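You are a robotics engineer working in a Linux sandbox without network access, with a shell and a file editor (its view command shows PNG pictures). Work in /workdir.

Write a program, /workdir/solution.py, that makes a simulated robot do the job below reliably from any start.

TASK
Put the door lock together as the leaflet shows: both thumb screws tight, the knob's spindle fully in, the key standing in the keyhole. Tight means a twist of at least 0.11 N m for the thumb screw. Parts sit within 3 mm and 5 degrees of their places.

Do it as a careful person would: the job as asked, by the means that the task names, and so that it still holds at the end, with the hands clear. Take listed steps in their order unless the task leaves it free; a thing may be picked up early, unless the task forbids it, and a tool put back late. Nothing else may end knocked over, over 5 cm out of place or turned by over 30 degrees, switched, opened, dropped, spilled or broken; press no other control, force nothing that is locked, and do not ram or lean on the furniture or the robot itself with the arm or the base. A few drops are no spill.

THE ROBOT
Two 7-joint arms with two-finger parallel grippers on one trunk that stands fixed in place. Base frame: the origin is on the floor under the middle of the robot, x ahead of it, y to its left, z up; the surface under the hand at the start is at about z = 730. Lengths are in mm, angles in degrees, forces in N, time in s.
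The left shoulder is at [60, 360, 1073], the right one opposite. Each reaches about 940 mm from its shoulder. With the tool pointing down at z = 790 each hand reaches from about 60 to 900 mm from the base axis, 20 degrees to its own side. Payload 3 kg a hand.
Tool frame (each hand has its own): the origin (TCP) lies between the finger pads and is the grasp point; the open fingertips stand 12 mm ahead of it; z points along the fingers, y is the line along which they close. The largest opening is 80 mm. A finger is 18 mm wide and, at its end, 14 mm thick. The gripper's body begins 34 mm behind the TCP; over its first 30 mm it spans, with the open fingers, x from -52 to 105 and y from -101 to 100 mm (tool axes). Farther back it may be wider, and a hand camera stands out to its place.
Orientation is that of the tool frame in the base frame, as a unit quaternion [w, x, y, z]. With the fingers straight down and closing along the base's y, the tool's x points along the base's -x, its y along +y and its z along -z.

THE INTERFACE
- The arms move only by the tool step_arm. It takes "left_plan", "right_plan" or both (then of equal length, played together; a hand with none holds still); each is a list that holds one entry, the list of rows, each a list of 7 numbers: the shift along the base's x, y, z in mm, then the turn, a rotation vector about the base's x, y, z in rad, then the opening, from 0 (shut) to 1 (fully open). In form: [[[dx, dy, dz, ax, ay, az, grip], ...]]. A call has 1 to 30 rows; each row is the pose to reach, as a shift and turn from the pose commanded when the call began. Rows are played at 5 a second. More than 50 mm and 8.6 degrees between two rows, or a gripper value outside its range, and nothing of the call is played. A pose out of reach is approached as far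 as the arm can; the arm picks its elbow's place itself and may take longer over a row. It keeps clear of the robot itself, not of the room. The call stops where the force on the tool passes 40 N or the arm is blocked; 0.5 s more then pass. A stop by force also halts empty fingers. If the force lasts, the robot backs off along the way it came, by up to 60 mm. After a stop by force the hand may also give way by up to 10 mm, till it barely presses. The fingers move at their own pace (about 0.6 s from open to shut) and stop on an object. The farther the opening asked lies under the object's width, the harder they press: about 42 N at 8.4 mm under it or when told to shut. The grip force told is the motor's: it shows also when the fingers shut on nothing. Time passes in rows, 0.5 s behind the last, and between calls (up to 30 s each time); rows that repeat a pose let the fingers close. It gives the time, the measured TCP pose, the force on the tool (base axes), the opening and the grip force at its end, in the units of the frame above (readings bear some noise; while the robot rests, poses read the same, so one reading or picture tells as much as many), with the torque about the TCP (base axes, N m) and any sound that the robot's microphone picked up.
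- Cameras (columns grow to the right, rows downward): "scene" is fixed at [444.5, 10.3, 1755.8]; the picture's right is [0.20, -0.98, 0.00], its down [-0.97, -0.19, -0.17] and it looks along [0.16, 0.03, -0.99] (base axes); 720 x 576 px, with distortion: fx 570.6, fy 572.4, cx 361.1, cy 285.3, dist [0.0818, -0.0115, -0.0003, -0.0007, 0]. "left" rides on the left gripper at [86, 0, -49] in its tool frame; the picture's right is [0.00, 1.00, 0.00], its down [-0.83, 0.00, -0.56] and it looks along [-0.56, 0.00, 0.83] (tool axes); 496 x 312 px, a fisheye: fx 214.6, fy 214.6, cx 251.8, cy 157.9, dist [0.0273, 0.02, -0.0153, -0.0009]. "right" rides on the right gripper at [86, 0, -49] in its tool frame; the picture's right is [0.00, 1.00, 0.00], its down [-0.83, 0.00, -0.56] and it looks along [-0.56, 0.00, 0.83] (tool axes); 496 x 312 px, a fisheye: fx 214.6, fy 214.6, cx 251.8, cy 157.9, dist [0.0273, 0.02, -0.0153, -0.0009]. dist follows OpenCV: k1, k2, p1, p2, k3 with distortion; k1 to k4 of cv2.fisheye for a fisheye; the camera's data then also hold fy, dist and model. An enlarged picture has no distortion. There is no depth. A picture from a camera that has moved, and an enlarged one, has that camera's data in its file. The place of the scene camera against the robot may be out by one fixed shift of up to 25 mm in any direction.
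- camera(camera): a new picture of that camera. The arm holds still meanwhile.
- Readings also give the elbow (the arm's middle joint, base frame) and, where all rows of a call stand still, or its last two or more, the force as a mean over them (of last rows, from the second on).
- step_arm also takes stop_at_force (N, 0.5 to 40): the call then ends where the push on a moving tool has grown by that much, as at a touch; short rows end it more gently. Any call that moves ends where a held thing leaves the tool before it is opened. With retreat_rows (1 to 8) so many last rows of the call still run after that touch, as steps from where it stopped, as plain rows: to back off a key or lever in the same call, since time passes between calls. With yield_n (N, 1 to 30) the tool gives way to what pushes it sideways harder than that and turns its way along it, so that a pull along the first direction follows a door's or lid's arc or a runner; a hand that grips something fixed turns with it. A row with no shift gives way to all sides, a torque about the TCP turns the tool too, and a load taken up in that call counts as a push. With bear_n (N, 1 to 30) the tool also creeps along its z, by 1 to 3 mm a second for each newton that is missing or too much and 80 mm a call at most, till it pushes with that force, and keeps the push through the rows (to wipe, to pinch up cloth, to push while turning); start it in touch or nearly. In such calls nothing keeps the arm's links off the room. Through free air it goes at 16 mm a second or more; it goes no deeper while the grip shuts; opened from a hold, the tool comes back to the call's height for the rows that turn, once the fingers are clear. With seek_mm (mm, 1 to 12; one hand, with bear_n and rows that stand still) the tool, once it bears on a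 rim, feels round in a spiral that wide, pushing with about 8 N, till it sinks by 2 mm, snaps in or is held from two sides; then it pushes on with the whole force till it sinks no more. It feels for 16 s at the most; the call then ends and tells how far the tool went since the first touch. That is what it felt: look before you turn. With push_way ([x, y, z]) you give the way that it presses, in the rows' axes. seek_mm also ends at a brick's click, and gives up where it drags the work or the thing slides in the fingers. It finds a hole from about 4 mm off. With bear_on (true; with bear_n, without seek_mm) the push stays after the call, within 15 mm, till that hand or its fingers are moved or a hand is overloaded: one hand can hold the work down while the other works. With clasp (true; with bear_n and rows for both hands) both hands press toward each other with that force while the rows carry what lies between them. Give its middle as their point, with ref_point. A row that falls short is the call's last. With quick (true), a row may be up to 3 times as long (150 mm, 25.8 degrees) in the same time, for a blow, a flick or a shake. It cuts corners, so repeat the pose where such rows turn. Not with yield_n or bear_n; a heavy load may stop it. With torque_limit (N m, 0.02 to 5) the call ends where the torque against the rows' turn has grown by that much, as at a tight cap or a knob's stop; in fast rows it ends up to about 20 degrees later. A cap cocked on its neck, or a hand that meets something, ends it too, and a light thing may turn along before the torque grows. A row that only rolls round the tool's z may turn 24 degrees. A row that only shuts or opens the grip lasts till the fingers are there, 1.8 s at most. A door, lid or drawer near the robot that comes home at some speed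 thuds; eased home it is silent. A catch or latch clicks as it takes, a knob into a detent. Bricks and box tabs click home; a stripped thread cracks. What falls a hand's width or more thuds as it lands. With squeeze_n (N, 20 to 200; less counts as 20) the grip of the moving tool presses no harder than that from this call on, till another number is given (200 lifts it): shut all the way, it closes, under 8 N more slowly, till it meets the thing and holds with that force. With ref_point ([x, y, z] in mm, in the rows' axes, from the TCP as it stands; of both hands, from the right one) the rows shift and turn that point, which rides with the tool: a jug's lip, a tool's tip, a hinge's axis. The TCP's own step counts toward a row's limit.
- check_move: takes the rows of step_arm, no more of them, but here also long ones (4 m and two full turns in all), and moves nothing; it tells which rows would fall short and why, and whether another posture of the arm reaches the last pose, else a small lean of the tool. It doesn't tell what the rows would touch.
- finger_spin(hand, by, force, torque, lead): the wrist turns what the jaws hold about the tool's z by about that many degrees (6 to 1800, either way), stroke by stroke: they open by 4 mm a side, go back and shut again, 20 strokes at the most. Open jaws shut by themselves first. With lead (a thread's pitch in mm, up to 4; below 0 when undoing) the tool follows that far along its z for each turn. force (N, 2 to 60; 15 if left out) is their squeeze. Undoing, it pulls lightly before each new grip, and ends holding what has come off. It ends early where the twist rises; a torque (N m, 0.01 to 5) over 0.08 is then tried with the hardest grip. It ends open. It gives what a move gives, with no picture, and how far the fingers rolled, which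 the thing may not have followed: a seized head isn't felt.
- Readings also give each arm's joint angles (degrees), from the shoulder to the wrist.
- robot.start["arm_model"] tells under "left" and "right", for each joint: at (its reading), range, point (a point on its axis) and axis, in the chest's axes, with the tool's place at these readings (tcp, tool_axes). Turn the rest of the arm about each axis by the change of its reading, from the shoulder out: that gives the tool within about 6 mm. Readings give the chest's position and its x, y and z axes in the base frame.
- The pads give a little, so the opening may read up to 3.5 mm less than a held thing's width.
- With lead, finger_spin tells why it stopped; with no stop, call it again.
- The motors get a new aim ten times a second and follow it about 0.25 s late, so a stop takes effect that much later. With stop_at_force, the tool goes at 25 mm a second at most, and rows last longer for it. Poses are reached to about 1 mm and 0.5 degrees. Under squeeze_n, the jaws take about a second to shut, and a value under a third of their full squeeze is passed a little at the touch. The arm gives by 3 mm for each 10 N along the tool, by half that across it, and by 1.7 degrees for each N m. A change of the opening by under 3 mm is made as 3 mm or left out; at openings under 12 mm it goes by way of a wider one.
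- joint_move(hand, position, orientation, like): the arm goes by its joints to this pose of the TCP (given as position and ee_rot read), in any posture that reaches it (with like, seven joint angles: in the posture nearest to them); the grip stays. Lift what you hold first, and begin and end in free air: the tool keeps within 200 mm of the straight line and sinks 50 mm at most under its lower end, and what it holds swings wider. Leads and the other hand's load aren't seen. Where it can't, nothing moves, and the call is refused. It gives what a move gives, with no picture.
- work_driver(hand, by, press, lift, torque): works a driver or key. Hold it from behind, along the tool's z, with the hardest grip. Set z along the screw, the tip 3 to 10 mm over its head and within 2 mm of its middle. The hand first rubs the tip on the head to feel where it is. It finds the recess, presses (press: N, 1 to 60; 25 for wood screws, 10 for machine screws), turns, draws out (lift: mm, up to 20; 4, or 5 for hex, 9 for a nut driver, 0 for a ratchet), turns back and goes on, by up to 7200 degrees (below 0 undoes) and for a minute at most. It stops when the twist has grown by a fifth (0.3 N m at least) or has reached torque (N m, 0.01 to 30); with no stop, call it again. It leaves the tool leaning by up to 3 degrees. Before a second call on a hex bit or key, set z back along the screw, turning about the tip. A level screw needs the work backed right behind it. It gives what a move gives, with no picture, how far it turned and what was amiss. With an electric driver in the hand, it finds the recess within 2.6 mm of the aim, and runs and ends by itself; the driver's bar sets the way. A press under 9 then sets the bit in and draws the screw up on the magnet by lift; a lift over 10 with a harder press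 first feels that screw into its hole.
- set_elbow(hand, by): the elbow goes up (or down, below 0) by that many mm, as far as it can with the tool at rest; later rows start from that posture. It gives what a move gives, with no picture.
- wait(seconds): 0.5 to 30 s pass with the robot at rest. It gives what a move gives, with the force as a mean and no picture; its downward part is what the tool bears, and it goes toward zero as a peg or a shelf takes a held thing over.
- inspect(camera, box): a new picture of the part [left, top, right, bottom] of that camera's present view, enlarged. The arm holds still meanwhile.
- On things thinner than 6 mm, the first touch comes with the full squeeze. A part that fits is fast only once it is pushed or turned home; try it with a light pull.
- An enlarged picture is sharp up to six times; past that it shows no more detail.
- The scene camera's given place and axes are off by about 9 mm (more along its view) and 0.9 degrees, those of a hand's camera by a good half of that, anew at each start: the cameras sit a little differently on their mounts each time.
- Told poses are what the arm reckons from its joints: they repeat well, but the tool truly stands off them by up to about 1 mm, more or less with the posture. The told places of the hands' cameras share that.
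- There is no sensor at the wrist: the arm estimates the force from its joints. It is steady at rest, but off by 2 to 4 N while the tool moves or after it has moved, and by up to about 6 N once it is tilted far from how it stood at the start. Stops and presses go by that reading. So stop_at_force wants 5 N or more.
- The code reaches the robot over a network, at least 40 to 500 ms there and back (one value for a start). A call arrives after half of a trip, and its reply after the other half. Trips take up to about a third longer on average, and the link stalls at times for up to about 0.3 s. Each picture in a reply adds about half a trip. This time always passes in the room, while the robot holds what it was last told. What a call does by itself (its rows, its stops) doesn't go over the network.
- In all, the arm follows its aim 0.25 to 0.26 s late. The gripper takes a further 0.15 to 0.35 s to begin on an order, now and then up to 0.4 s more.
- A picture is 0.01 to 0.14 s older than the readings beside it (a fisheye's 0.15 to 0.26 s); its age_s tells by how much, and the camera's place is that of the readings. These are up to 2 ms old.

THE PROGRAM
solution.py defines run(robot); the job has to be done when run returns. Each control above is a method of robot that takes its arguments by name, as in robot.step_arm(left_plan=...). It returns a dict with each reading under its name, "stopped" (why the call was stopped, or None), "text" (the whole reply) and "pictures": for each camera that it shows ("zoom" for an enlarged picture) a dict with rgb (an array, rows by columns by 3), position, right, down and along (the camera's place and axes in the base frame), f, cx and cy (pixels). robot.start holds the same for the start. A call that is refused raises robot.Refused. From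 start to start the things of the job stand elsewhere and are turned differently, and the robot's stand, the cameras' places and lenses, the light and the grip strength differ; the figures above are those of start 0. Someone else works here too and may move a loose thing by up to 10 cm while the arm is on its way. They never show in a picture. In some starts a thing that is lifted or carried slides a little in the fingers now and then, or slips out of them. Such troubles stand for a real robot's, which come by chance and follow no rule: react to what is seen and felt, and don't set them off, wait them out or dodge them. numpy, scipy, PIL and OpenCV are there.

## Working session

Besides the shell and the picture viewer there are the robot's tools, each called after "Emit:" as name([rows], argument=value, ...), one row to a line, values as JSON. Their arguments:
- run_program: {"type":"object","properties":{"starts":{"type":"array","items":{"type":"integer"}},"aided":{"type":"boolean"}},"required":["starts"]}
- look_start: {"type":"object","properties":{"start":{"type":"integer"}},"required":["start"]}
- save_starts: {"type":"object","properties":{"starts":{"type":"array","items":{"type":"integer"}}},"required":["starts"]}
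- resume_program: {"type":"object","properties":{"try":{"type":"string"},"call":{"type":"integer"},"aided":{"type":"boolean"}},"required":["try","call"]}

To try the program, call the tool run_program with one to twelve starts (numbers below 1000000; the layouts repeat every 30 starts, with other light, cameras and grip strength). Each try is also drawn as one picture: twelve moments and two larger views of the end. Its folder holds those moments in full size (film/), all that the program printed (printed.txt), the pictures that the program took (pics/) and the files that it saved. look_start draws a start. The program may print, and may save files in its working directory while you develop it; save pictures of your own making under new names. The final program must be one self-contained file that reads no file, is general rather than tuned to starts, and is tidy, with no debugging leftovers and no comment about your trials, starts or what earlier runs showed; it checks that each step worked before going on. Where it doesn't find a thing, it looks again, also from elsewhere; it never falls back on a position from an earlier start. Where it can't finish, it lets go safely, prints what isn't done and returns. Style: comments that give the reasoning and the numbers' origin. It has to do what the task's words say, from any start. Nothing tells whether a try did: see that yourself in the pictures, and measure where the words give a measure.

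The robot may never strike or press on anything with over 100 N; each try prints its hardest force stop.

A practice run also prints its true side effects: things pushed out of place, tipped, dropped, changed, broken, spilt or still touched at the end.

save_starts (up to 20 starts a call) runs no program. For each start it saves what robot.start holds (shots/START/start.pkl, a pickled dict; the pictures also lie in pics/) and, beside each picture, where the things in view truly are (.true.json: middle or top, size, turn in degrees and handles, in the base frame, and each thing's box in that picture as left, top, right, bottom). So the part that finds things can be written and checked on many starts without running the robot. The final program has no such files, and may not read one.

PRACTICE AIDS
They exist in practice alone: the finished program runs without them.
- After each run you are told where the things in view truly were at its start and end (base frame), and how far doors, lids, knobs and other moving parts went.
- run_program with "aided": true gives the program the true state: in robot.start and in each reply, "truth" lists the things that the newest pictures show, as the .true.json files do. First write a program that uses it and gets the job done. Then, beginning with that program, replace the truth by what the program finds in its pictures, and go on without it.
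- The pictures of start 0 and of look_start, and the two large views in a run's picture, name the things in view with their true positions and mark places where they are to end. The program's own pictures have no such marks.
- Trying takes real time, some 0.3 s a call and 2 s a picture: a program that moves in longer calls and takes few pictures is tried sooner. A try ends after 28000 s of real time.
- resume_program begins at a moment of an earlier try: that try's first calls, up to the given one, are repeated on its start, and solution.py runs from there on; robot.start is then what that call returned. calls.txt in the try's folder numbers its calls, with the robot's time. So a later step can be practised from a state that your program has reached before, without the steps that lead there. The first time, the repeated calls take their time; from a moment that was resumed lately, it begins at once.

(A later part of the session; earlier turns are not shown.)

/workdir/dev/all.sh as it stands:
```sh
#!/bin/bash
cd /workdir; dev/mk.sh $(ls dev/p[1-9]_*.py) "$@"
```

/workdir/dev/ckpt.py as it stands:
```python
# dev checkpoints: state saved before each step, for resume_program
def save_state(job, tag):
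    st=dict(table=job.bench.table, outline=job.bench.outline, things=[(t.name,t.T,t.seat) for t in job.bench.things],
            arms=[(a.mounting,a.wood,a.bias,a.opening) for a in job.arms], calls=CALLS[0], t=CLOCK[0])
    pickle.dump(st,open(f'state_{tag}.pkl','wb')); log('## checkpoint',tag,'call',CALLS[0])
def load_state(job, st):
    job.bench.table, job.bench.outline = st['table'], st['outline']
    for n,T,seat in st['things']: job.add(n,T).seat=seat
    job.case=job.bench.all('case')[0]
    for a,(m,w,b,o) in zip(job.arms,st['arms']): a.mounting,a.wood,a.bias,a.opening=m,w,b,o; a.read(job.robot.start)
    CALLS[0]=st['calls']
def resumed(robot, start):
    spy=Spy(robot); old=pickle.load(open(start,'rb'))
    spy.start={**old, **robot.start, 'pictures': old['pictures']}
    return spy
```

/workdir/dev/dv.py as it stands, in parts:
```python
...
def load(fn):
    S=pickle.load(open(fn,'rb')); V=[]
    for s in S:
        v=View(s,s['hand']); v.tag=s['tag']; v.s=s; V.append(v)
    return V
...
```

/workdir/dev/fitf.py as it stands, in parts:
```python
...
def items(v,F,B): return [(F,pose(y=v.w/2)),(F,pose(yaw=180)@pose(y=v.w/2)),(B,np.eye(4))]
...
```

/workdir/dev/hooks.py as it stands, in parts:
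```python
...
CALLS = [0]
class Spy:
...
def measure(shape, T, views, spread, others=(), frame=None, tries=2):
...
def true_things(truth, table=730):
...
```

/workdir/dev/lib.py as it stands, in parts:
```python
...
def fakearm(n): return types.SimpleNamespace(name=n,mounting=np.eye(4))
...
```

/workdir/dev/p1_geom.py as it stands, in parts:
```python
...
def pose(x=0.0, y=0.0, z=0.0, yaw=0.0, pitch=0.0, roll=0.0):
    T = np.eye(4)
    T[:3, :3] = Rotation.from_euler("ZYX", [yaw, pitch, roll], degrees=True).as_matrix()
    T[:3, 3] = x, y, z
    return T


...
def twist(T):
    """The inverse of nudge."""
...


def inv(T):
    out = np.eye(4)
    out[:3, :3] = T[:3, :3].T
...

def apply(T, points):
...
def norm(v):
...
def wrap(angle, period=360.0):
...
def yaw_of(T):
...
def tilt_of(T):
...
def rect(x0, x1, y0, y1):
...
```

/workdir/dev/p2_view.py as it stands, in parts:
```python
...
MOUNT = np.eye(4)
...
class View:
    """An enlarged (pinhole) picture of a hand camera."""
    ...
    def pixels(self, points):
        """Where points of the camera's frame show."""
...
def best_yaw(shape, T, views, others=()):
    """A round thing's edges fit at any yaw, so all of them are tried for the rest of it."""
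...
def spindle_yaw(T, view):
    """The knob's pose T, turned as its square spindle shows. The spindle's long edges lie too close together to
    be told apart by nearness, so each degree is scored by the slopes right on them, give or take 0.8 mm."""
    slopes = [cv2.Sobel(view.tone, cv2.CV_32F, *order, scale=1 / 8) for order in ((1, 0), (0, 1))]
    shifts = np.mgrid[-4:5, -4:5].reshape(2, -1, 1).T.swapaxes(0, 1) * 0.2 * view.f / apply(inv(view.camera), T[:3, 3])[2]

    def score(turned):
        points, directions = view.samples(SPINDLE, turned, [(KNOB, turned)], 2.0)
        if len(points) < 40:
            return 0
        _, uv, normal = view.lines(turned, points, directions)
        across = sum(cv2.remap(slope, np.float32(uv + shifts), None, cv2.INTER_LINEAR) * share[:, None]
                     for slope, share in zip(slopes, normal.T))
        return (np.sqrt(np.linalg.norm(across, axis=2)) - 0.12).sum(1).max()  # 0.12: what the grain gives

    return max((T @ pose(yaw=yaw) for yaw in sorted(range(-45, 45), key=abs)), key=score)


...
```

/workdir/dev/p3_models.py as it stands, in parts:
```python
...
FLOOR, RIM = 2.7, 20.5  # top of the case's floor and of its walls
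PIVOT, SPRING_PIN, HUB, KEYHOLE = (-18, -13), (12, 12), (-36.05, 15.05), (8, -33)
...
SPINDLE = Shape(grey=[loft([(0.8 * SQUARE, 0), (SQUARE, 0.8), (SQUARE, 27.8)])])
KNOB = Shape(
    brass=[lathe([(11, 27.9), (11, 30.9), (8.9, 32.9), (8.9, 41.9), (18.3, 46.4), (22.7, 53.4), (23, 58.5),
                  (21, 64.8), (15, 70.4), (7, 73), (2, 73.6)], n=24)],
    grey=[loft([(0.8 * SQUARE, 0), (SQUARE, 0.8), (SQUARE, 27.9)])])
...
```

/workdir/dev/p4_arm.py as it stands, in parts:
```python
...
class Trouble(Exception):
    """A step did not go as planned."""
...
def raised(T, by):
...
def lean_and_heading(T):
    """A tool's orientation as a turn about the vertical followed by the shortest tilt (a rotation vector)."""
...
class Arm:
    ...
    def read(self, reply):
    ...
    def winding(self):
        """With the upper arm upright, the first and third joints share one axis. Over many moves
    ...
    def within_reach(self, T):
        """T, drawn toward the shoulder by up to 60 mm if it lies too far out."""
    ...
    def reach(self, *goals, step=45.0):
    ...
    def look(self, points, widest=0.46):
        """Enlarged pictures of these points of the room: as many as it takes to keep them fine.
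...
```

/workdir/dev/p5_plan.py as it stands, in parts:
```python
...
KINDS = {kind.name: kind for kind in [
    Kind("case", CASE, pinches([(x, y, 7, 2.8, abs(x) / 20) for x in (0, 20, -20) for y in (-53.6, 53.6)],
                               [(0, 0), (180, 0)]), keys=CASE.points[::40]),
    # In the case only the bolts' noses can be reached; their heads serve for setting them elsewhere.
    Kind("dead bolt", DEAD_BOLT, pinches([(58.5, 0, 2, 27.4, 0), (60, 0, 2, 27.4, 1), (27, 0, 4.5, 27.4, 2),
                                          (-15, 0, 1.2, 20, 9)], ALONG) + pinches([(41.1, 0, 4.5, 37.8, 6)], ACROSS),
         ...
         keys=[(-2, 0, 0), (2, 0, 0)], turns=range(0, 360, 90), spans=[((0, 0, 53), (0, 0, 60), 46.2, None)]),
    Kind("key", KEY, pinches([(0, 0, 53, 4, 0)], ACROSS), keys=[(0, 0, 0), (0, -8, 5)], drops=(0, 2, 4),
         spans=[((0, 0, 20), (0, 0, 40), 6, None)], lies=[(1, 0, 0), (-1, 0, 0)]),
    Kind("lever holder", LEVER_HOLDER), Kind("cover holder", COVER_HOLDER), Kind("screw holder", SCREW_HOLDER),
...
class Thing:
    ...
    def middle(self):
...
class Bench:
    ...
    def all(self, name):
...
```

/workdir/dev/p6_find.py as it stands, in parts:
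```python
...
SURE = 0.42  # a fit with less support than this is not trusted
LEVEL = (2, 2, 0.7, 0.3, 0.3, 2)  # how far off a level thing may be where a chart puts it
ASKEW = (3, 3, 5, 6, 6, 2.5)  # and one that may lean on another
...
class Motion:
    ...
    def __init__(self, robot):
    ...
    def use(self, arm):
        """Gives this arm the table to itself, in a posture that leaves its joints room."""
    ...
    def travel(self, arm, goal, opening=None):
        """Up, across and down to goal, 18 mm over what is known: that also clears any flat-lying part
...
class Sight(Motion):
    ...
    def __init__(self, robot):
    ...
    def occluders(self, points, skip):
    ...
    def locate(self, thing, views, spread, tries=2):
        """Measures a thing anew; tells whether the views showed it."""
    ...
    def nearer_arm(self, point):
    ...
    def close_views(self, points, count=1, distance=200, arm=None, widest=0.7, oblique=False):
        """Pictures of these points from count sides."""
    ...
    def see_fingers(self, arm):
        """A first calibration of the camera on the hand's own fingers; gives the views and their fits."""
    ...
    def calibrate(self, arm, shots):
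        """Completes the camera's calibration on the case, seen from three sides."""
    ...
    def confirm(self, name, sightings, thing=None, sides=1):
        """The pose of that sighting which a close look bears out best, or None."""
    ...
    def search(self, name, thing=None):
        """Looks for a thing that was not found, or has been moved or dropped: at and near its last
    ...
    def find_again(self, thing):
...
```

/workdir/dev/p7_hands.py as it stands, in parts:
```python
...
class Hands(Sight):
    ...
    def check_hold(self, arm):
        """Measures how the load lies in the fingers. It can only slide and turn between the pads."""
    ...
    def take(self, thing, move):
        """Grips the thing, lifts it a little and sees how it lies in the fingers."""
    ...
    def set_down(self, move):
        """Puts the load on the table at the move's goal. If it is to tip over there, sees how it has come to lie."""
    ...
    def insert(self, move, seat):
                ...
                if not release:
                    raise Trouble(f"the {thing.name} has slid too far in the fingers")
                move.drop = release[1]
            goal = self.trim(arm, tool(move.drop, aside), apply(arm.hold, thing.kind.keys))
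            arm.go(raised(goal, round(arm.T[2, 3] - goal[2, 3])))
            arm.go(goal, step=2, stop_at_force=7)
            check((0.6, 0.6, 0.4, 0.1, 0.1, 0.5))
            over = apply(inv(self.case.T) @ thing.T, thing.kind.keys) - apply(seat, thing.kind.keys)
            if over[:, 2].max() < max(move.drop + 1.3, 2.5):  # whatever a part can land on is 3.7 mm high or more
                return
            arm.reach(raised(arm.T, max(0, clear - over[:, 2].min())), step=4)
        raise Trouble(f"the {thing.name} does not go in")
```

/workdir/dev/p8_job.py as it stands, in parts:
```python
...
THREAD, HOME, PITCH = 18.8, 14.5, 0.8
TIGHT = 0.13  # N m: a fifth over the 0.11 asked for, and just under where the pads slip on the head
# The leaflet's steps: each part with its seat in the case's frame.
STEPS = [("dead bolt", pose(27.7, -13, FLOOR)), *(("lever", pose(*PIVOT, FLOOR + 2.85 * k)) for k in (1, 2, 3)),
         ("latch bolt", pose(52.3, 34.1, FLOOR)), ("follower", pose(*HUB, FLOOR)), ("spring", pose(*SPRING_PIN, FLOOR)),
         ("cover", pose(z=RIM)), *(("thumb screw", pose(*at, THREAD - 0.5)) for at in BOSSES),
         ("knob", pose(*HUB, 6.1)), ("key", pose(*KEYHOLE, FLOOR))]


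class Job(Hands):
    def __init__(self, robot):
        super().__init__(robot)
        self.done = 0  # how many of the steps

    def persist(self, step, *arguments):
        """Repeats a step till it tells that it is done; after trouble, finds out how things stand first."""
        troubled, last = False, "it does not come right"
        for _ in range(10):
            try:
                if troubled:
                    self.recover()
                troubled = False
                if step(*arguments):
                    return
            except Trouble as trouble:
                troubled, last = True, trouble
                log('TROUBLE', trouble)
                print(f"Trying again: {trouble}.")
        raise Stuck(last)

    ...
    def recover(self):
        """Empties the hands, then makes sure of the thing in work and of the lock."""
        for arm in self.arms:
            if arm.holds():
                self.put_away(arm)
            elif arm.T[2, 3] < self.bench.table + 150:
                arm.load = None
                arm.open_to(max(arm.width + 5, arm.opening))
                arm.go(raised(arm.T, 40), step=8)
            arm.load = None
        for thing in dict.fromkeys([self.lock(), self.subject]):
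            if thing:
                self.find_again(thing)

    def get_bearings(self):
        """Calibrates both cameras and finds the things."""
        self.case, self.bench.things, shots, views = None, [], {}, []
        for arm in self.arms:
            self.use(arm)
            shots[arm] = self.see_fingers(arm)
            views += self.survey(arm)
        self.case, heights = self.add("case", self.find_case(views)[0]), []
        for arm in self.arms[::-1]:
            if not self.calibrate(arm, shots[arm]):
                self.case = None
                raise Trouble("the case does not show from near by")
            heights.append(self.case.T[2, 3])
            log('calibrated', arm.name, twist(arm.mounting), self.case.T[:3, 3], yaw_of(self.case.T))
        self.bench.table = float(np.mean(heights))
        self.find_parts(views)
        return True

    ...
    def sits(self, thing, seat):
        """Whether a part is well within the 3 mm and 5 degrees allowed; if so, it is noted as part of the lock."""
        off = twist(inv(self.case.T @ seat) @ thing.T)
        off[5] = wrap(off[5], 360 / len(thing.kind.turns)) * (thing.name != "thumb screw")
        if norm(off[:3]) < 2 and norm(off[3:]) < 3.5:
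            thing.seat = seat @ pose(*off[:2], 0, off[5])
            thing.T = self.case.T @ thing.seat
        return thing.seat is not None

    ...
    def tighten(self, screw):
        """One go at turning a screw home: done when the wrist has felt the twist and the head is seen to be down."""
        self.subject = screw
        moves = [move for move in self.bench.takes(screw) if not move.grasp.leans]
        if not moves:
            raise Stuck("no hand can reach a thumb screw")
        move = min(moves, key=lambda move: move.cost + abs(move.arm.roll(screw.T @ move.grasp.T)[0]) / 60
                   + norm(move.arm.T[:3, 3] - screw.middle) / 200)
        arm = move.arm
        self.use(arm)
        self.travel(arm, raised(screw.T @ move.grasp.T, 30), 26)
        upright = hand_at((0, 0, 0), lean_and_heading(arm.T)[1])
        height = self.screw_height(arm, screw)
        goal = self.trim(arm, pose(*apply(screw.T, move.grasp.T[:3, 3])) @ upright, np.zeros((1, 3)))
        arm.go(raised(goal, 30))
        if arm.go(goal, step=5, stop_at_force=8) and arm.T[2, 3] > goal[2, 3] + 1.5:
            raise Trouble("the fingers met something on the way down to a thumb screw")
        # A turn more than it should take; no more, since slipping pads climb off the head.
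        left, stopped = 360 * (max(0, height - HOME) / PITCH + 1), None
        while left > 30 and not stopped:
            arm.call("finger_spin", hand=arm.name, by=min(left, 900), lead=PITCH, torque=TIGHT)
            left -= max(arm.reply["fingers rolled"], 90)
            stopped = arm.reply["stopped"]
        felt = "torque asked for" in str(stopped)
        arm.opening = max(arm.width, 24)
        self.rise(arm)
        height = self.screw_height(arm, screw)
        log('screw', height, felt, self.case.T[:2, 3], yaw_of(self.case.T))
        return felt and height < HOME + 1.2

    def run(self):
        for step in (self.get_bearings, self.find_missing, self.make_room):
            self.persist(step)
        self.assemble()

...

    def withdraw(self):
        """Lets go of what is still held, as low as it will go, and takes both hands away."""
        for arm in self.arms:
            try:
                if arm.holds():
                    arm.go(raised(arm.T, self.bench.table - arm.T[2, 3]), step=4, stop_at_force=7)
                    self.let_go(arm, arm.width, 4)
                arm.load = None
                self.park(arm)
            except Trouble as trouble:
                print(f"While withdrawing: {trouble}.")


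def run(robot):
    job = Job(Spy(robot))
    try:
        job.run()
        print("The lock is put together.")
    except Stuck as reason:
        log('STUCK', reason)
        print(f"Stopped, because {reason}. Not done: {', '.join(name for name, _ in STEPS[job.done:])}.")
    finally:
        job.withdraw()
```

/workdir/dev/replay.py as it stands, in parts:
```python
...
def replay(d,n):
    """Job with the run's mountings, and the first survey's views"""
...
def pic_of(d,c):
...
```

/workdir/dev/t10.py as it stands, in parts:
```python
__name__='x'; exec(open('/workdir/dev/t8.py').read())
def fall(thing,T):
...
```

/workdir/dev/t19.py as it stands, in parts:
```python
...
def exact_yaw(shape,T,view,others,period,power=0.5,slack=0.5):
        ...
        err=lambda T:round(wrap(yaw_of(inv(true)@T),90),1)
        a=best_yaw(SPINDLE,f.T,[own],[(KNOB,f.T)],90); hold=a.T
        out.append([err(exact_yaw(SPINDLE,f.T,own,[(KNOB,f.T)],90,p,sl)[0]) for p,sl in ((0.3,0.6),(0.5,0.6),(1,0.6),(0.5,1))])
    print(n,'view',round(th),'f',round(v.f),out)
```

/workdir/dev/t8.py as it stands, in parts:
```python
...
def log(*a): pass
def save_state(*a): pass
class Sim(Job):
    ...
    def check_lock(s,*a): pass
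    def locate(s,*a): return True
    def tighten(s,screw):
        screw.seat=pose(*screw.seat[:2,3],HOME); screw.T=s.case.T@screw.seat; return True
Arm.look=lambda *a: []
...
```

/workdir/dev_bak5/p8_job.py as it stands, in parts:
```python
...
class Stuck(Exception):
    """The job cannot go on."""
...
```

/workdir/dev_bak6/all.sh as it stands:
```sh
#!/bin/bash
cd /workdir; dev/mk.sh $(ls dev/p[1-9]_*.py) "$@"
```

```bash
cd /workdir && python3 - <<'EOF'
def sub(path, old, new):
    s=open(path).read()
    assert s.count(old)==1, (path, old, s.count(old))
    open(path,'w').write(s.replace(old,new))
import re
sub('dev/p7_hands.py','3.7 mm high or more','3 mm high or more')
for p in ('dev/p6_find.py','dev/p7_hands.py','dev/p8_job.py'):
    s=open(p).read(); s=re.sub(r'\n +(log|save_state)\(.*(?=\n)','',s); open(p,'w').write(s)
P='dev/p8_job.py'
sub(P,'''TIGHT = 0.13  # N m: a fifth over the 0.11 asked for, and just under where the pads slip on the head
''','''# N m: a fifth over the 0.11 asked for; or only just over it, should the pads slip on the head before that.
TIGHT, JUST_TIGHT = 0.13, 0.115
''')
sub(P,'''         ("knob", pose(*HUB, 6.1)), ("key", pose(*KEYHOLE, FLOOR))]
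''','''         ("knob", pose(*HUB, 6.1)), ("key", pose(*KEYHOLE, FLOOR))]
# The steps under the cover and from the cover on; with each group, those whose parts then lie loose and in sight.
STAGES = (range(0, 7), range(3, 7)), (range(7, 12), range(10, 12))
''')
sub(P,'''        self.done = 0  # how many of the steps
''','''        self.fitted = {}  # the number of each step that is done, and its part
        self.attempt = 0  # how often the present step has been tried before
''')
sub(P,'''        troubled, last = False, "it does not come right"
        for _ in range(10):
            try:''','''        troubled, last, self.bench.unrest = False, "it does not come right", 0
        for self.attempt in range(12):
            try:''')
sub(P,'''                troubled, last = True, trouble
''','''                self.bench.unrest += 2 * (self.attempt > 0)
                troubled, last = True, trouble
''')
sub(P,'''        off[5] = wrap(off[5], 360 / len(thing.kind.turns)) * (thing.name != "thumb screw")
        if norm(off[:3]) < 2 and norm(off[3:]) < 3.5:
''','''        off[5] *= len(thing.kind.turns) == 1  # a round part's yaw does not show
        # No part can sink under its seat: what reads so is the picture's error along the line of sight.
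        if norm(off[:2]) < 2 and -3 < off[2] < 2 and norm(off[3:]) < 3.5:
''')
sub(P,'''by=min(left, 900), lead=PITCH, torque=TIGHT)''','''by=float(min(left, 900)), lead=PITCH,
                     torque=TIGHT if self.attempt < 4 else JUST_TIGHT)''')
s=open(P).read()
a=s.index('    def run(self):'); b=s.index('    def withdraw(self):')
s=s[:a]+'''    def carry_out(self, step):
        name, seat = STEPS[step]
        self.persist(self.install, name, seat)
        part = next(thing for thing in self.bench.all(name) if thing.seat is not None and thing not in self.fitted.values())
        if name == "thumb screw":
            self.persist(self.tighten, part)
        self.fitted[step] = part

    def review(self, steps):
        """Looks the lock over from two sides, since one step may have shifted another's part.
        Where a part shows better somewhere off its seat, or not at all, its step is open again."""
        lock = self.subject = self.lock()
        parts = {step: self.fitted[step] for step in steps if step in self.fitted}
        views = self.close_views(np.vstack([thing.points for thing in (lock, *parts.values())]), 2, 220, widest=0.46)
        if not self.locate(lock, views, LEVEL):
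            raise Trouble("the lock is not where it was")
        for step, part in parts.items():
            there, off = (measure(part.shape, part.T, views, spread, self.occluders(part.points, part), tries=3)
                          for spread in ((0.6, 0.6, 0.4, 0.4, 0.4, 0.8), (3, 3, 2, 3, 3, 6)))
            if there.support < max(SURE - 0.05, off.support - 0.12):
                print(f"The {part.name} seems to be off its seat.")
                part.seat, self.subject = None, self.fitted.pop(step)
                self.find_again(part)
        return True

    def assemble(self):
        for steps, loose in STAGES:
            for _ in range(3):
                for step in steps:
                    if step not in self.fitted:
                        self.carry_out(step)
                self.persist(self.review, loose)
                if all(step in self.fitted for step in steps):
                    break
            else:
                raise Stuck("a part does not stay in its seat")

    def run(self):
        for step in (self.get_bearings, self.find_missing, self.make_room):
            self.persist(step)
        self.assemble()

'''+s[b:]
s=s.replace('job = Job(Spy(robot))','job = Job(robot)')
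s=s.replace('''        print(f"Stopped, because {reason}. Not done: {', '.join(name for name, _ in STEPS[job.done:])}.")''','''        left = [name for step, (name, _) in enumerate(STEPS) if step not in job.fitted]
        print(f"Stopped, because {reason}. Not done: {', '.join(left) or 'the last look at the lock'}.")''')
s=s.replace('''        for thing in dict.fromkeys([self.lock(), self.subject]):
            if thing:
                self.find_again(thing)
''','''        for thing in dict.fromkeys([self.lock(), self.subject]):
            if thing:
                self.find_again(thing)
''')
open(P,'w').write(s+'\n' if not s.endswith('\n') else s)

# ---- dev wrappers
open('dev/hooks.py','a').write('''
def wrap_method(cls, name, before=None, after=None):
    f = getattr(cls, name)
    def g(s, *a, **k):
        if before: before(s, *a, **k)
        r = f(s, *a, **k)
        if after: after(s, r, *a, **k)
        return r
    setattr(cls, name, g)
def _exc(s, *a): Exception.__init__(s, *a); log(type(s).__name__.upper(), *a)
Trouble.__init__ = _exc; Stuck.__init__ = _exc
wrap_method(Job, 'take', lambda s, t, m: log('==', t.name, m.arm.name, 'cost', round(m.cost, 1), 'at', t.middle.round(), 'tilt', round(tilt_of(t.T)), 'grasp', m.grasp.T[:3, 3], np.round(np.r_[lean_and_heading(m.grasp.T)]), m.opening, m.drop, 'wind', round(m.arm.winding())))
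wrap_method(Job, 'set_down', lambda s, m: log('set_down', m.arm.load.name, m.goal[:3, 3].round(), 'tilt', round(tilt_of(m.goal))))
wrap_method(Job, 'insert', lambda s, m, seat: log('insert', m.arm.load.name))
wrap_method(Job, 'check_hold', None, lambda s, r, arm: s.case and norm((arm.load.middle - s.case.middle)[:2]) < 90 and log('  held', twist(inv(s.case.T) @ arm.load.T), arm.reply['stopped']))
wrap_method(Job, 'sits', lambda s, t, seat: norm((inv(s.case.T @ seat) @ t.T)[:3, 3]) < 30 and log('seated', t.name, twist(inv(s.case.T @ seat) @ t.T)))
wrap_method(Job, 'screw_height', None, lambda s, r, *a: log('screw', round(r, 2), s.case.T[:2, 3], round(yaw_of(s.case.T), 1)))
wrap_method(Job, 'examine', None, lambda s, r, n, T, t: log('examined', n, apply(T, KINDS[n].shape.middle), '->', apply(r.T, KINDS[n].shape.middle), 'tilt', round(tilt_of(r.T)), 's', round(r.support, 2)))
wrap_method(Job, 'find_again', lambda s, t: log('find again', t.name, t.middle), lambda s, r, t: log('found again', t.name, t.middle, 'tilt', round(tilt_of(t.T))))
wrap_method(Job, 'calibrate', None, lambda s, r, arm, shots: log('calibrated', arm.name, twist(arm.mounting), s.case.T[:3, 3], round(yaw_of(s.case.T), 1), r))
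wrap_method(Job, 'find_parts', None, lambda s, r, v: log('found', [(t.name, t.middle.round().tolist(), round(yaw_of(t.T))) for t in s.bench.things]))
wrap_method(Bench, 'workplace', None, lambda s, r, c: r[0] is not None and log('workplace', r[0][:2, 3], round(yaw_of(r[0])), [b.name for b in r[1]]))
wrap_method(Job, 'carry_out', lambda s, step: save_state(s, step))
wrap_method(Job, 'review', lambda s, steps: log('review', steps))
wrap_method(Arm, 'unwind', lambda s: log('unwind', s.name, round(s.winding())), lambda s, r: log('unwound', round(s.winding())))
_spindle_yaw = spindle_yaw
def spindle_yaw(T, view):
    r = _spindle_yaw(T, view); log('spindle', round(yaw_of(inv(T) @ r), 1), 'room yaw', round(yaw_of(view.tool @ r), 1), 'f', round(view.f)); return r
_run = run
def run(robot): _run(Spy(robot))
''')
sub('dev/ckpt.py','''calls=CALLS[0], t=CLOCK[0])''','''calls=CALLS[0], t=CLOCK[0], fitted={k: job.bench.things.index(t) for k, t in job.fitted.items()})''')
sub('dev/ckpt.py','''    CALLS[0]=st['calls']
''','''    CALLS[0]=st['calls']; job.fitted={k: job.bench.things[i] for k, i in st.get('fitted', {}).items()}
''')
sub('dev/t8.py','''    def locate(s,*a): return True
''','''    def locate(s,*a): return True
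    def review(s,*a): return True
''')
EOF
grep -n "log(\|save_state\|Spy" dev/p*.py; cat dev/lib.py | head -40; dev/all.sh dev/hooks.py dev/ckpt.py; tail -c 200 dev/p6_find.py | cat -A | tail -3
```

```text
dev/p2_view.py:32:    logs = np.log(np.maximum(np.exp(tone) - 17, 1))
dev/p2_view.py:53:        self.tone = cv2.GaussianBlur(np.log(np.float32(self.rgb) + 25), (0, 0), 0.7)
import sys,pickle,glob,json,time,types
sys.path.insert(0,'/workdir/dev')
import os
for f in ('p1_geom','p2_view','p3_models','p4_arm','p5_plan','p6_find','p7_hands','p8_job'):
    if os.path.exists(f'/workdir/dev/{f}.py'): exec(compile(open(f'/workdir/dev/{f}.py').read(),f,'exec'))
from montage import montage
np.set_printoptions(precision=2,suppress=True,linewidth=200)
def pics(d,pat='*_zoom.json'):
    out=[]
    for f in sorted(glob.glob(d+'/pics/'+pat)):
        p=json.load(open(f)); p['rgb']=cv2.imread(f[:-4]+'png')[:,:,::-1].copy(); p['file']=f; out.append(p)
    return out
def fakearm(n): return types.SimpleNamespace(name=n,mounting=np.eye(4))
def survey(n,wide=False):
    d=[d for k in ('009','011','012','013') for d in glob.glob(f'/workdir/runs/{k}_start{n}')][0]
    A=[fakearm('left'),fakearm('right')]
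    V=[View(p,A[i//10]) for i,p in enumerate(pics(d)) if wide or p['f']>500]
    if os.path.exists(f'/workdir/dev/cal/{n}.pkl'):
        for a,x in zip(A,pickle.load(open(f'/workdir/dev/cal/{n}.pkl','rb'))): a.mounting=nudge(x)
    for a in A: a.wood=np.median(np.vstack([colour(v.tone[::8,::8]).reshape(-1,3) for v in V if v.arm is a]),0)
    return V
def truth(n):
    out={}
    for c in ('scene','left','right'):
        for x in json.load(open(f'/workdir/shots/{n}/pics/000_{c}.true.json'))['things']: out[(x['name'],tuple(x['centre']))]=x
    return list(out.values())
def draw(v,items,scale=2,label=None,crop=False,dots=True):
    im=cv2.resize(v.rgb[:,:,::-1],None,fx=scale,fy=scale,interpolation=cv2.INTER_CUBIC); U=[]
    for k,(shape,T) in enumerate(items):
        p,d=v.samples(shape,T,[x for j,x in enumerate(items) if j!=k],spacing=4)
        uv=v.pixels(apply(inv(v.camera)@T,p)); U.append(uv)
        for p in uv if dots else []: cv2.circle(im,tuple(np.int32(((p+0.5)*scale-0.5)*16)),10,[(255,0,0),(0,0,255),(0,200,0),(255,0,255)][k%4],-1,cv2.LINE_AA,4)
    if crop and len(U[0]):
        lo=np.maximum(U[0].min(0)-15,0)*scale; hi=(U[0].max(0)+15)*scale; im=im[int(lo[1]):int(hi[1]),int(lo[0]):int(hi[0])].copy()
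    if label is not None: cv2.putText(im,str(label),(5,20),0,0.6,(255,0,0),2)
    return im
def true_things(truth):
    names = {'lock case': 'case', 'lock lever': 'lever', 'square-holed follower': 'follower', 'latch spring': 'spring', 'lock cover': 'cover', 'door knob': 'knob', 'iron key': 'key','lock leaflet':'leaflet'}
    out = []
    for t in truth:
        if T is None:$
            raise Stuck(f"the {thing.name} cannot be found")$
        self.settle(thing, T)$
```

```bash
cd /workdir && python3 - <<'EOF'
def sub(path, old, new):
    s=open(path).read()
    assert s.count(old)==1, (path, old, s.count(old))
    open(path,'w').write(s.replace(old,new))
P='dev/p8_job.py'
sub(P,'''        for thing in dict.fromkeys([self.lock(), self.subject]):
            if thing:
                self.find_again(thing)
''','''        if self.subject:
            for thing in dict.fromkeys([self.lock(), self.subject]):
                self.find_again(thing)
''')
sub(P,'''                self.case = None
                raise Trouble("the case does''','''                raise Trouble("the case does''')
sub(P,'''            except Trouble as trouble:
                self.bench.unrest''','''            except (Trouble, IndexError, ValueError) as trouble:  # the last two: nothing at all found in a picture
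                self.bench.unrest''')
sub('dev/p2_view.py','np.mgrid[-4:5, -4:5].reshape(2, -1, 1).T.swapaxes(0, 1) * 0.2','np.mgrid[-4:5, -4:5].T.reshape(-1, 1, 2) * 0.2')
sub('dev/p5_plan.py','''keys=[(0, 0, 0), (0, -8, 5)], drops=(0, 2, 4),
         spans=[((0, 0, 20), (0, 0, 40), 6, None)], lies''','''keys=[(0, 0, 0), (0, -8, 5)], drops=(0, 2, 4, 8),
         spans=[((0, 0, 20), (0, 0, 40), 6, None), ((0, 0, 59), (0, 0, 66), 26.5, 1)], lies''')
s=open('dev/t19.py').read()
s=s.replace("a=best_yaw(SPINDLE,f.T,[own],[(KNOB,f.T)],90); hold=a.T","t0=time.time(); hold=spindle_yaw(f.T,own)")
s=s.replace("out.append([err(exact_yaw(SPINDLE,f.T,own,[(KNOB,f.T)],90,p,sl)[0]) for p,sl in ((0.3,0.6),(0.5,0.6),(1,0.6),(0.5,1))])","out.append((err(hold),round(time.time()-t0,1)))")
open('dev/t19b.py','w').write(s)
EOF
export OMP_NUM_THREADS=1; (python3 dev/t19b.py > out/t19b.txt 2>&1 &) ; timeout 550 python3 dev/t10.py 3 14 lever key; cat out/t19b.txt
```

```text
26 lever [t180 L10 lean15>84 d0.5 rel81] [t0 L6 lean0>0 d0.5 0s
26 key [t80 R5 lean15>65 d0 0s
20 lever [t180 R17 lean15>84 d0.5 rel81] [t0 R6 lean0>0 d0.5 1s
20 key [t89 R5 lean0>12 d0.5 rel89] [t89 R10 lean0>12 d0.5 rel89] [t89 R6 lean15>15 d2.5 rel83] [t89 R6 lean15>15 d2.5 rel83] STUCK it does not come right t89 5s
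23 lever [t180 L12 lean15>84 d0.5 rel81] [t0 L6 lean0>0 d0.5 0s
23 key [t89 R7 lean15>15 d2.5 rel95] [t89 L5 lean0>12 d0.5 rel89] [t89 L8 lean0>12 d0.5 rel89] [t89 L10 lean0>12 d0.5 rel89] STUCK it does not come right t89 5s
3 lever STUCK no hand can bring the lever to its place t180 0s
3 key STUCK no hand can bring the key to its place t89 0s
27 lever [t180 L10 lean15>84 d0.5 rel81] [t0 L7 lean0>0 d0.5 0s
27 key STUCK no hand can bring the key to its place t89 0s
12 lever [t180 L10 lean15>84 d0.5 rel81] [t0 L7 lean0>0 d0.5 0s
12 key [t89 R6 lean0>12 d0.5 rel89] [t89 L10 lean0>12 d0.5 rel89] [t89 L7 lean15>15 d2.5 rel95] [t89 L5 lean0>12 d0.5 rel89] STUCK it does not come right t89 12s
17 lever [t180 R22 lean15>84 d2.5 rel81] [t0 L6 lean0>0 d0.5 1s
17 key [t89 R5 lean0>12 d0.5 rel89] [t89 R8 lean0>12 d0.5 rel89] [t89 R7 lean15>15 d2.5 rel95] [t89 R5 lean0>12 d0.5 rel89] STUCK it does not come right t89 4s
28 lever [t180 L17 lean15>84 d0.5 rel81] [t0 R7 lean0>0 d0.5 1s
28 key STUCK no hand can bring the key to its place t80 0s
18 lever [t180 L12 lean15>84 d0.5 rel81] [t0 L7 lean0>0 d0.5 0s
18 key [t80 L10 lean42>36 d2.5 rel118] [t89 R6 lean15>15 d0.5 rel95] [t89 R5 lean0>12 d0.5 rel89] [t89 R10 lean0>12 d0.5 rel89] STUCK it does not come right t89 6s
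10 lever [t180 L13 lean15>81 d2.5 rel84] [t0 L6 lean0>0 d0.5 0s
10 key [t89 R7 lean0>12 d0.5 rel89] [t89 R7 lean15>15 d2.5 rel95] [t89 R5 lean0>12 d0.5 rel89] [t89 R10 lean0>12 d0.5 rel89] STUCK it does not come right t89 4s
0 lever [t180 L13 lean15>84 d0.5 rel81] [t0 L6 lean0>0 d0.5 0s
0 key [t89 L8 lean15>17 d2.5 rel89] [t89 L5 lean0>12 d0.5 rel89] [t89 L7 lean15>15 d2.5 rel95] [t89 L5 lean0>12 d0.5 rel89] STUCK it does not come right t89 6s
25 lever [t180 L10 lean15>84 d0.5 rel81] [t0 L6 lean0>0 d0.5 0s
25 key [t89 L12 lean15>17 d2.5 rel89] [t89 L5 lean0>12 d0.5 rel89] [t89 L8 lean0>12 d0.5 rel89] [t89 L10 lean0>12 d0.5 rel89] STUCK it does not come right t89 5s
11 lever STUCK no hand can bring the lever to its place t180 2s
11 key STUCK no hand can bring the key to its place t80 0s
13 lever [t180 L10 lean15>84 d0.5 rel81] [t0 L6 lean0>0 d0.5 0s
13 key STUCK no hand can bring the key to its place t89 0s
38 view 4 f 684 [(-5.3, 0.2), (-6.5, 0.2), (0.6, 0.2)]
32 view 10 f 671 [(-3.9, 0.2), (-10.0, 0.2), (-10.1, 0.2)]
34 view -33 f 619 [(-0.5, 0.2), (2.0, 0.2), (0.6, 0.2)]
35 view 5 f 671 [(-5.2, 0.2), (-5.3, 0.2), (0.3, 0.2)]
36 view 28 f 555 [(2.2, 0.2), (1.9, 0.2), (1.5, 0.2)]
100 view 44 f 552 [(-6.8, 0.2), (-3.8, 0.2), (-3.8, 0.2)]
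101 view -1 f 618 [(-0.1, 0.2), (7.3, 0.2), (5.6, 0.2)]
106 view 25 f 607 [(-1.1, 0.2), (1.8, 0.2), (-0.5, 0.2)]
109 view -37 f 628 [(-1.2, 0.2), (0.6, 0.2), (0.5, 0.2)]
```

```bash
cd /workdir && cat > dev/t20.py <<'EOF'
exec(open('/workdir/dev/replay.py').read())
ims=[]
for d in ('runs/027_start100','runs/027_start101',glob.glob('runs/02[34]_start32')[0]):
    L=[l for l in open(d+'/log.txt') if 'knob hand' in l]
    for c in sorted({int(re.search(r' c(\d+)\]',l).group(1)) for l in L})[:3]:
        P=pic_of(d,c); v=View(P[0],fakearm('l')); uv=v.pixels(apply(inv(MOUNT),[0,0,50.])).astype(int)
        ims.append(cv2.resize(v.rgb[max(0,uv[1]-80):uv[1]+80,uv[0]-80:uv[0]+80,::-1],(400,400),interpolation=cv2.INTER_CUBIC))
cv2.imwrite('out/sp.png',np.vstack([np.hstack(ims[i:i+3]) for i in (0,3,6)]))
EOF
python3 dev/t20.py; cat dev/replay.py | head -40; python3 -c "
import json;print([t for t in json.load(open('/workdir/shots/0/pics/000_scene.true.json'))['things'] if 'knob' in t['name']])"
```

```text
import re
exec(open('/workdir/dev/lib.py').read())
def log(*a): pass
def save_state(*a): pass
def replay(d,n):
    """Job with the run's mountings, and the first survey's views"""
    S=Job(FakeRobot(n%30)); txt=open(d+'/log.txt').read()
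    for a in S.arms:
        a.mounting=nudge([float(x) for x in re.search(rf'calibrated {a.name} \[([^\]]*)\]',txt).group(1).split()])
    P=pics(d,"0[0-4]?_zoom.json"); V=[View(p,S.arms[i//11]) for i,p in enumerate(P[:22]) if i%11>=3]
    for a in S.arms: a.wood=np.median(np.vstack([colour(v.tone[::8,::8]).reshape(-1,3) for v in V if v.arm is a]),0)
    return S,V,P
def mosaic(S,V,h=4,area=(480,1000,-680,680)):
    ch=Chart(V,S.bench.table,area); W,H=ch.size*2; tot=np.zeros((H,W,3),np.float32); cnt=np.zeros((H,W),np.float32)
    for v in V:
        r=ch.rectified(v,h)
        if r:
            (i,j),tone,mask=r; tot[2*j:2*j+mask.shape[0],2*i:2*i+mask.shape[1]]+=(np.exp(tone)-25)*mask[...,None]; cnt[2*j:2*j+mask.shape[0],2*i:2*i+mask.shape[1]]+=mask
    return np.uint8(np.clip(tot/np.maximum(cnt,0.5)[...,None],0,255))[:,:,::-1].copy(),ch
def pic_of(d,c):
    ins=[int(l.split()[0]) for l in open(d+'/calls.txt') if l.rstrip().endswith('inspect')]
    F=sorted(glob.glob(d+'/pics/*_zoom.json'),key=lambda f:int(os.path.basename(f).split('_')[0]))
    return pics(d,os.path.basename(F[ins.index(c)])) if c in ins and len(F)==len(ins) else []
[{'name': 'door knob', 'centre': [570.0, -193.0, 767.0], 'size': [46.0, 46.0, 74.0], 'yaw': -126.0, 'tilt': 0, 'foot_top_z': [730.0, 803.0], 'box': [465, 316, 492, 339]}]
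```

View /workdir/out/sp.png

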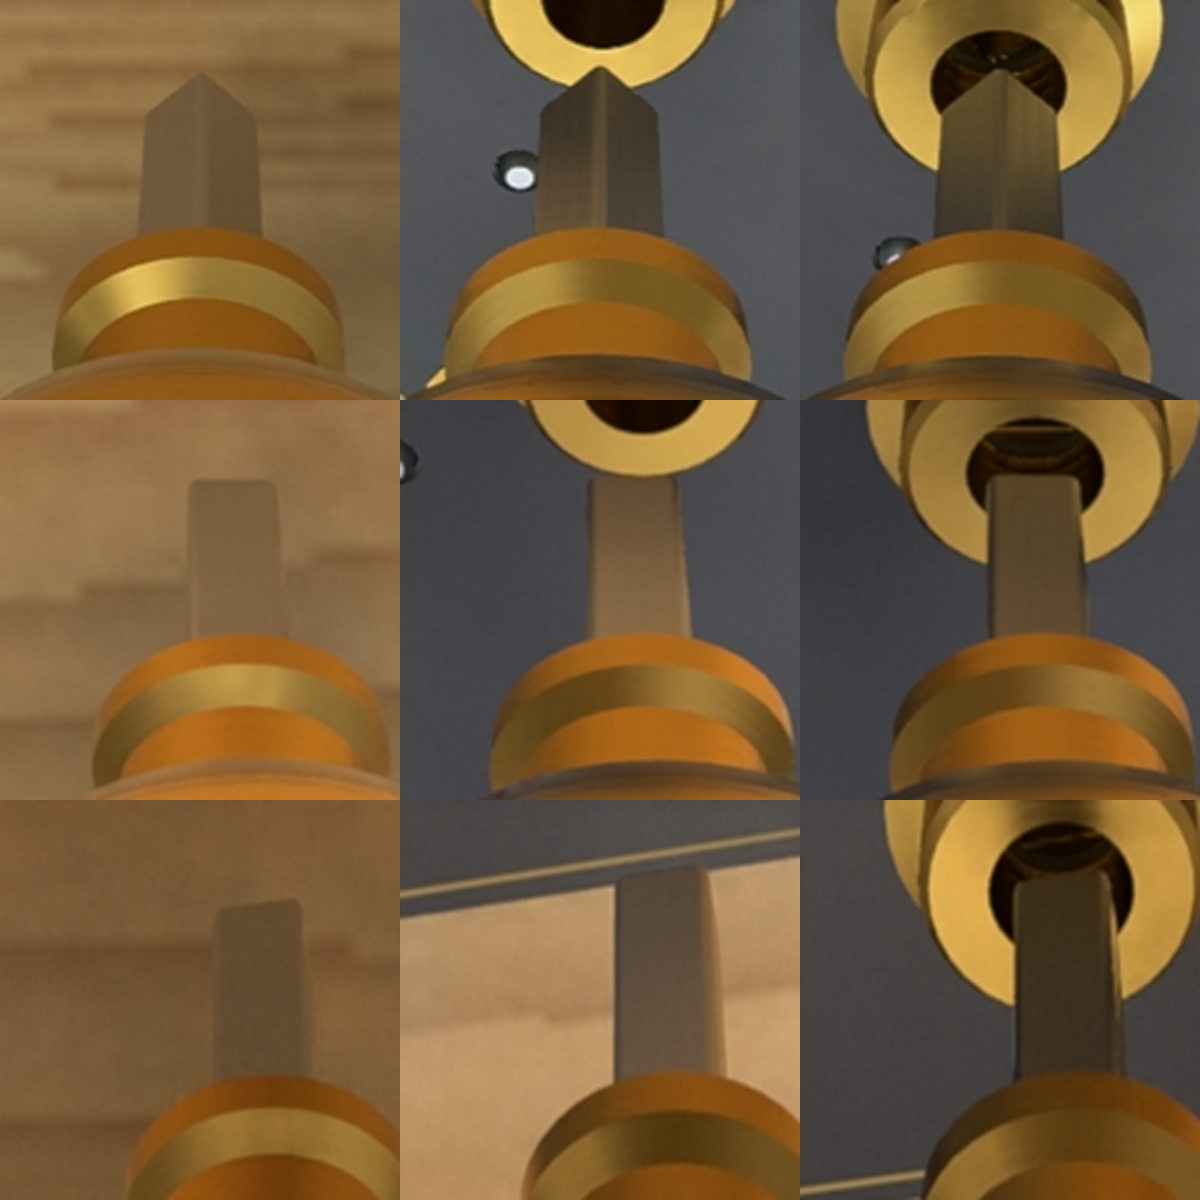

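```bash
cd /workdir && cat > dev/e15.py <<'EOF'

def run(robot):
    spy = Spy(robot); job = Job(spy); B = job.bench
    things = true_things(robot.start['truth']); B.things = things; job.case = B.all('case')[0]
    B.outline = np.float32(rect(560, 1000, -540, 540))[:, None]
    knob, cover = B.all('knob')[0], B.all('cover')[0]
    arm = job.nearer_arm(knob.middle); job.use(arm)
    job.calibrate(arm, job.see_fingers(arm))
    T = job.confirm('cover', [(1, cover.T, ASKEW)], cover); cover.T = cover.T if T is None else T
    data = []
    def shot(tag):
        thing = arm.load
        view = arm.look(apply(thing.T, SPINDLE.points), 2)[0]
        kt = [t for t in spy.truth if t['name'] == 'door knob']
        data.append(dict(tag=tag, rgb=view.rgb, f=view.f, centre=view.centre, told=view.told, mounting=arm.mounting, hold=arm.hold, width=arm.width, truth=kt))
        pickle.dump(data, open('data.pkl', 'wb'))
    for k in range(6):
        takes = [m for m in B.takes(knob) if m.arm is arm and not m.grasp.leans]
        move = takes[(k * 1) % len(takes)]; home = knob.T
        job.take(knob, move); shot((k, 0))
        over = pose(*apply(cover.T, (*HUB, 14)), yaw_of(knob.T))
        for j, h in ((1, 19), (2, 4)):
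            job.travel(arm, arm.within_reach(raised(over, h + 10) @ inv(arm.hold))); arm.reach(raised(arm.T, -10)); job.check_hold(arm); shot((k, j))
        move.goal, move.drop = pose(*home[:2, 3], B.table, yaw_of(knob.T) + 22), 0.5
        job.set_down(move)
    job.withdraw()
EOF
python3 - <<'EOF'
import json,glob,math
for n in range(30):
    T={}
    for c in ('scene','left','right'):
        for x in json.load(open(f'/workdir/shots/{n}/pics/000_{c}.true.json'))['things']: T[x['name']]=x
    k,c=T.get('door knob'),T.get('lock cover')
    if k and c:
        s=(60,360 if k['centre'][1]>0 else -360)
        print(n,k['centre'],k['tilt'],c['centre'],c['tilt'],round(math.dist(s,k['centre'][:2])),round(math.dist(s,c['centre'][:2])))
EOF
sed -i 's/^            fit.T = spindle_yaw(.*/            pass#SP/' dev/p7_hands.py; dev/all.sh dev/hooks.py dev/ckpt.py dev/e15.py
```

```text
0 [570.0, -193.0, 767.0] 0 [792.0, -136.0, 755.0] 0 537 766
1 [567.0, -213.0, 767.0] 0 [815.0, -306.0, 746.0] 7 528 757
2 [574.0, -149.0, 767.0] 0 [791.0, -194.0, 755.0] 0 556 750
3 [685.0, -395.0, 767.0] 0 [763.0, -267.0, 737.0] 0 626 709
4 [712.0, -481.0, 767.0] 0 [857.0, -361.0, 746.0] 7 663 797
5 [574.0, -389.0, 767.0] 0 [771.0, -363.0, 750.0] 8 515 711
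6 [590.0, -308.0, 767.0] 0 [825.0, -192.0, 754.0] 14 533 783
7 [574.0, -297.0, 767.0] 0 [791.0, -242.0, 751.0] 11 518 740
8 [575.0, -382.0, 767.0] 0 [772.0, -311.0, 737.0] 0 515 714
9 [723.0, -339.0, 767.0] 0 [813.0, -200.0, 750.0] 10 663 770
10 [726.0, -411.0, 767.0] 0 [847.0, -221.0, 753.0] 15 668 799
11 [582.0, -349.0, 767.0] 0 [791.0, -265.0, 748.0] 7 522 737
12 [573.0, -266.0, 767.0] 0 [795.0, -350.0, 747.0] 7 522 735
13 [688.0, -347.0, 767.0] 0 [831.0, -208.0, 753.0] 10 628 786
14 [611.0, -486.0, 767.0] 0 [769.0, -346.0, 755.0] 0 565 709
15 [652.0, -317.0, 745.0] 72 [787.0, -197.0, 755.0] 0 594 745
16 [795.0, -268.0, 767.0] 0 [747.0, -127.0, 755.0] 0 741 725
17 [588.0, -406.0, 767.0] 0 [794.0, -209.0, 755.0] 8 530 749
18 [576.0, -157.0, 767.0] 0 [798.0, -138.0, 755.0] 0 554 771
19 [683.0, -310.0, 767.0] 0 [841.0, 127.0, 746.0] 6 625 920
20 [670.0, -90.0, 767.0] 0 [810.0, -116.0, 750.0] 10 667 789
21 [806.0, -416.0, 767.0] 0 [796.0, -292.0, 748.0] 11 748 739
22 [547.0, -311.0, 767.0] 0 [779.0, -333.0, 755.0] 0 489 720
23 [555.0, -228.0, 767.0] 0 [782.0, -153.0, 751.0] 9 512 751
24 [711.0, -410.0, 746.0] 71 [790.0, -193.0, 755.0] 0 653 749
25 [845.0, 86.0, 767.0] 0 [749.0, -155.0, 750.0] 9 831 860
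26 [709.0, -378.0, 767.0] 0 [633.0, 31.0, 737.0] 0 649 694
27 [731.0, -433.0, 767.0] 0 [869.0, -65.0, 745.0] 8 675 861
28 [563.0, -182.0, 767.0] 0 [779.0, -81.0, 755.0] 0 534 771
29 [555.0, -263.0, 767.0] 0 [785.0, -227.0, 752.0] 10 504 737
```

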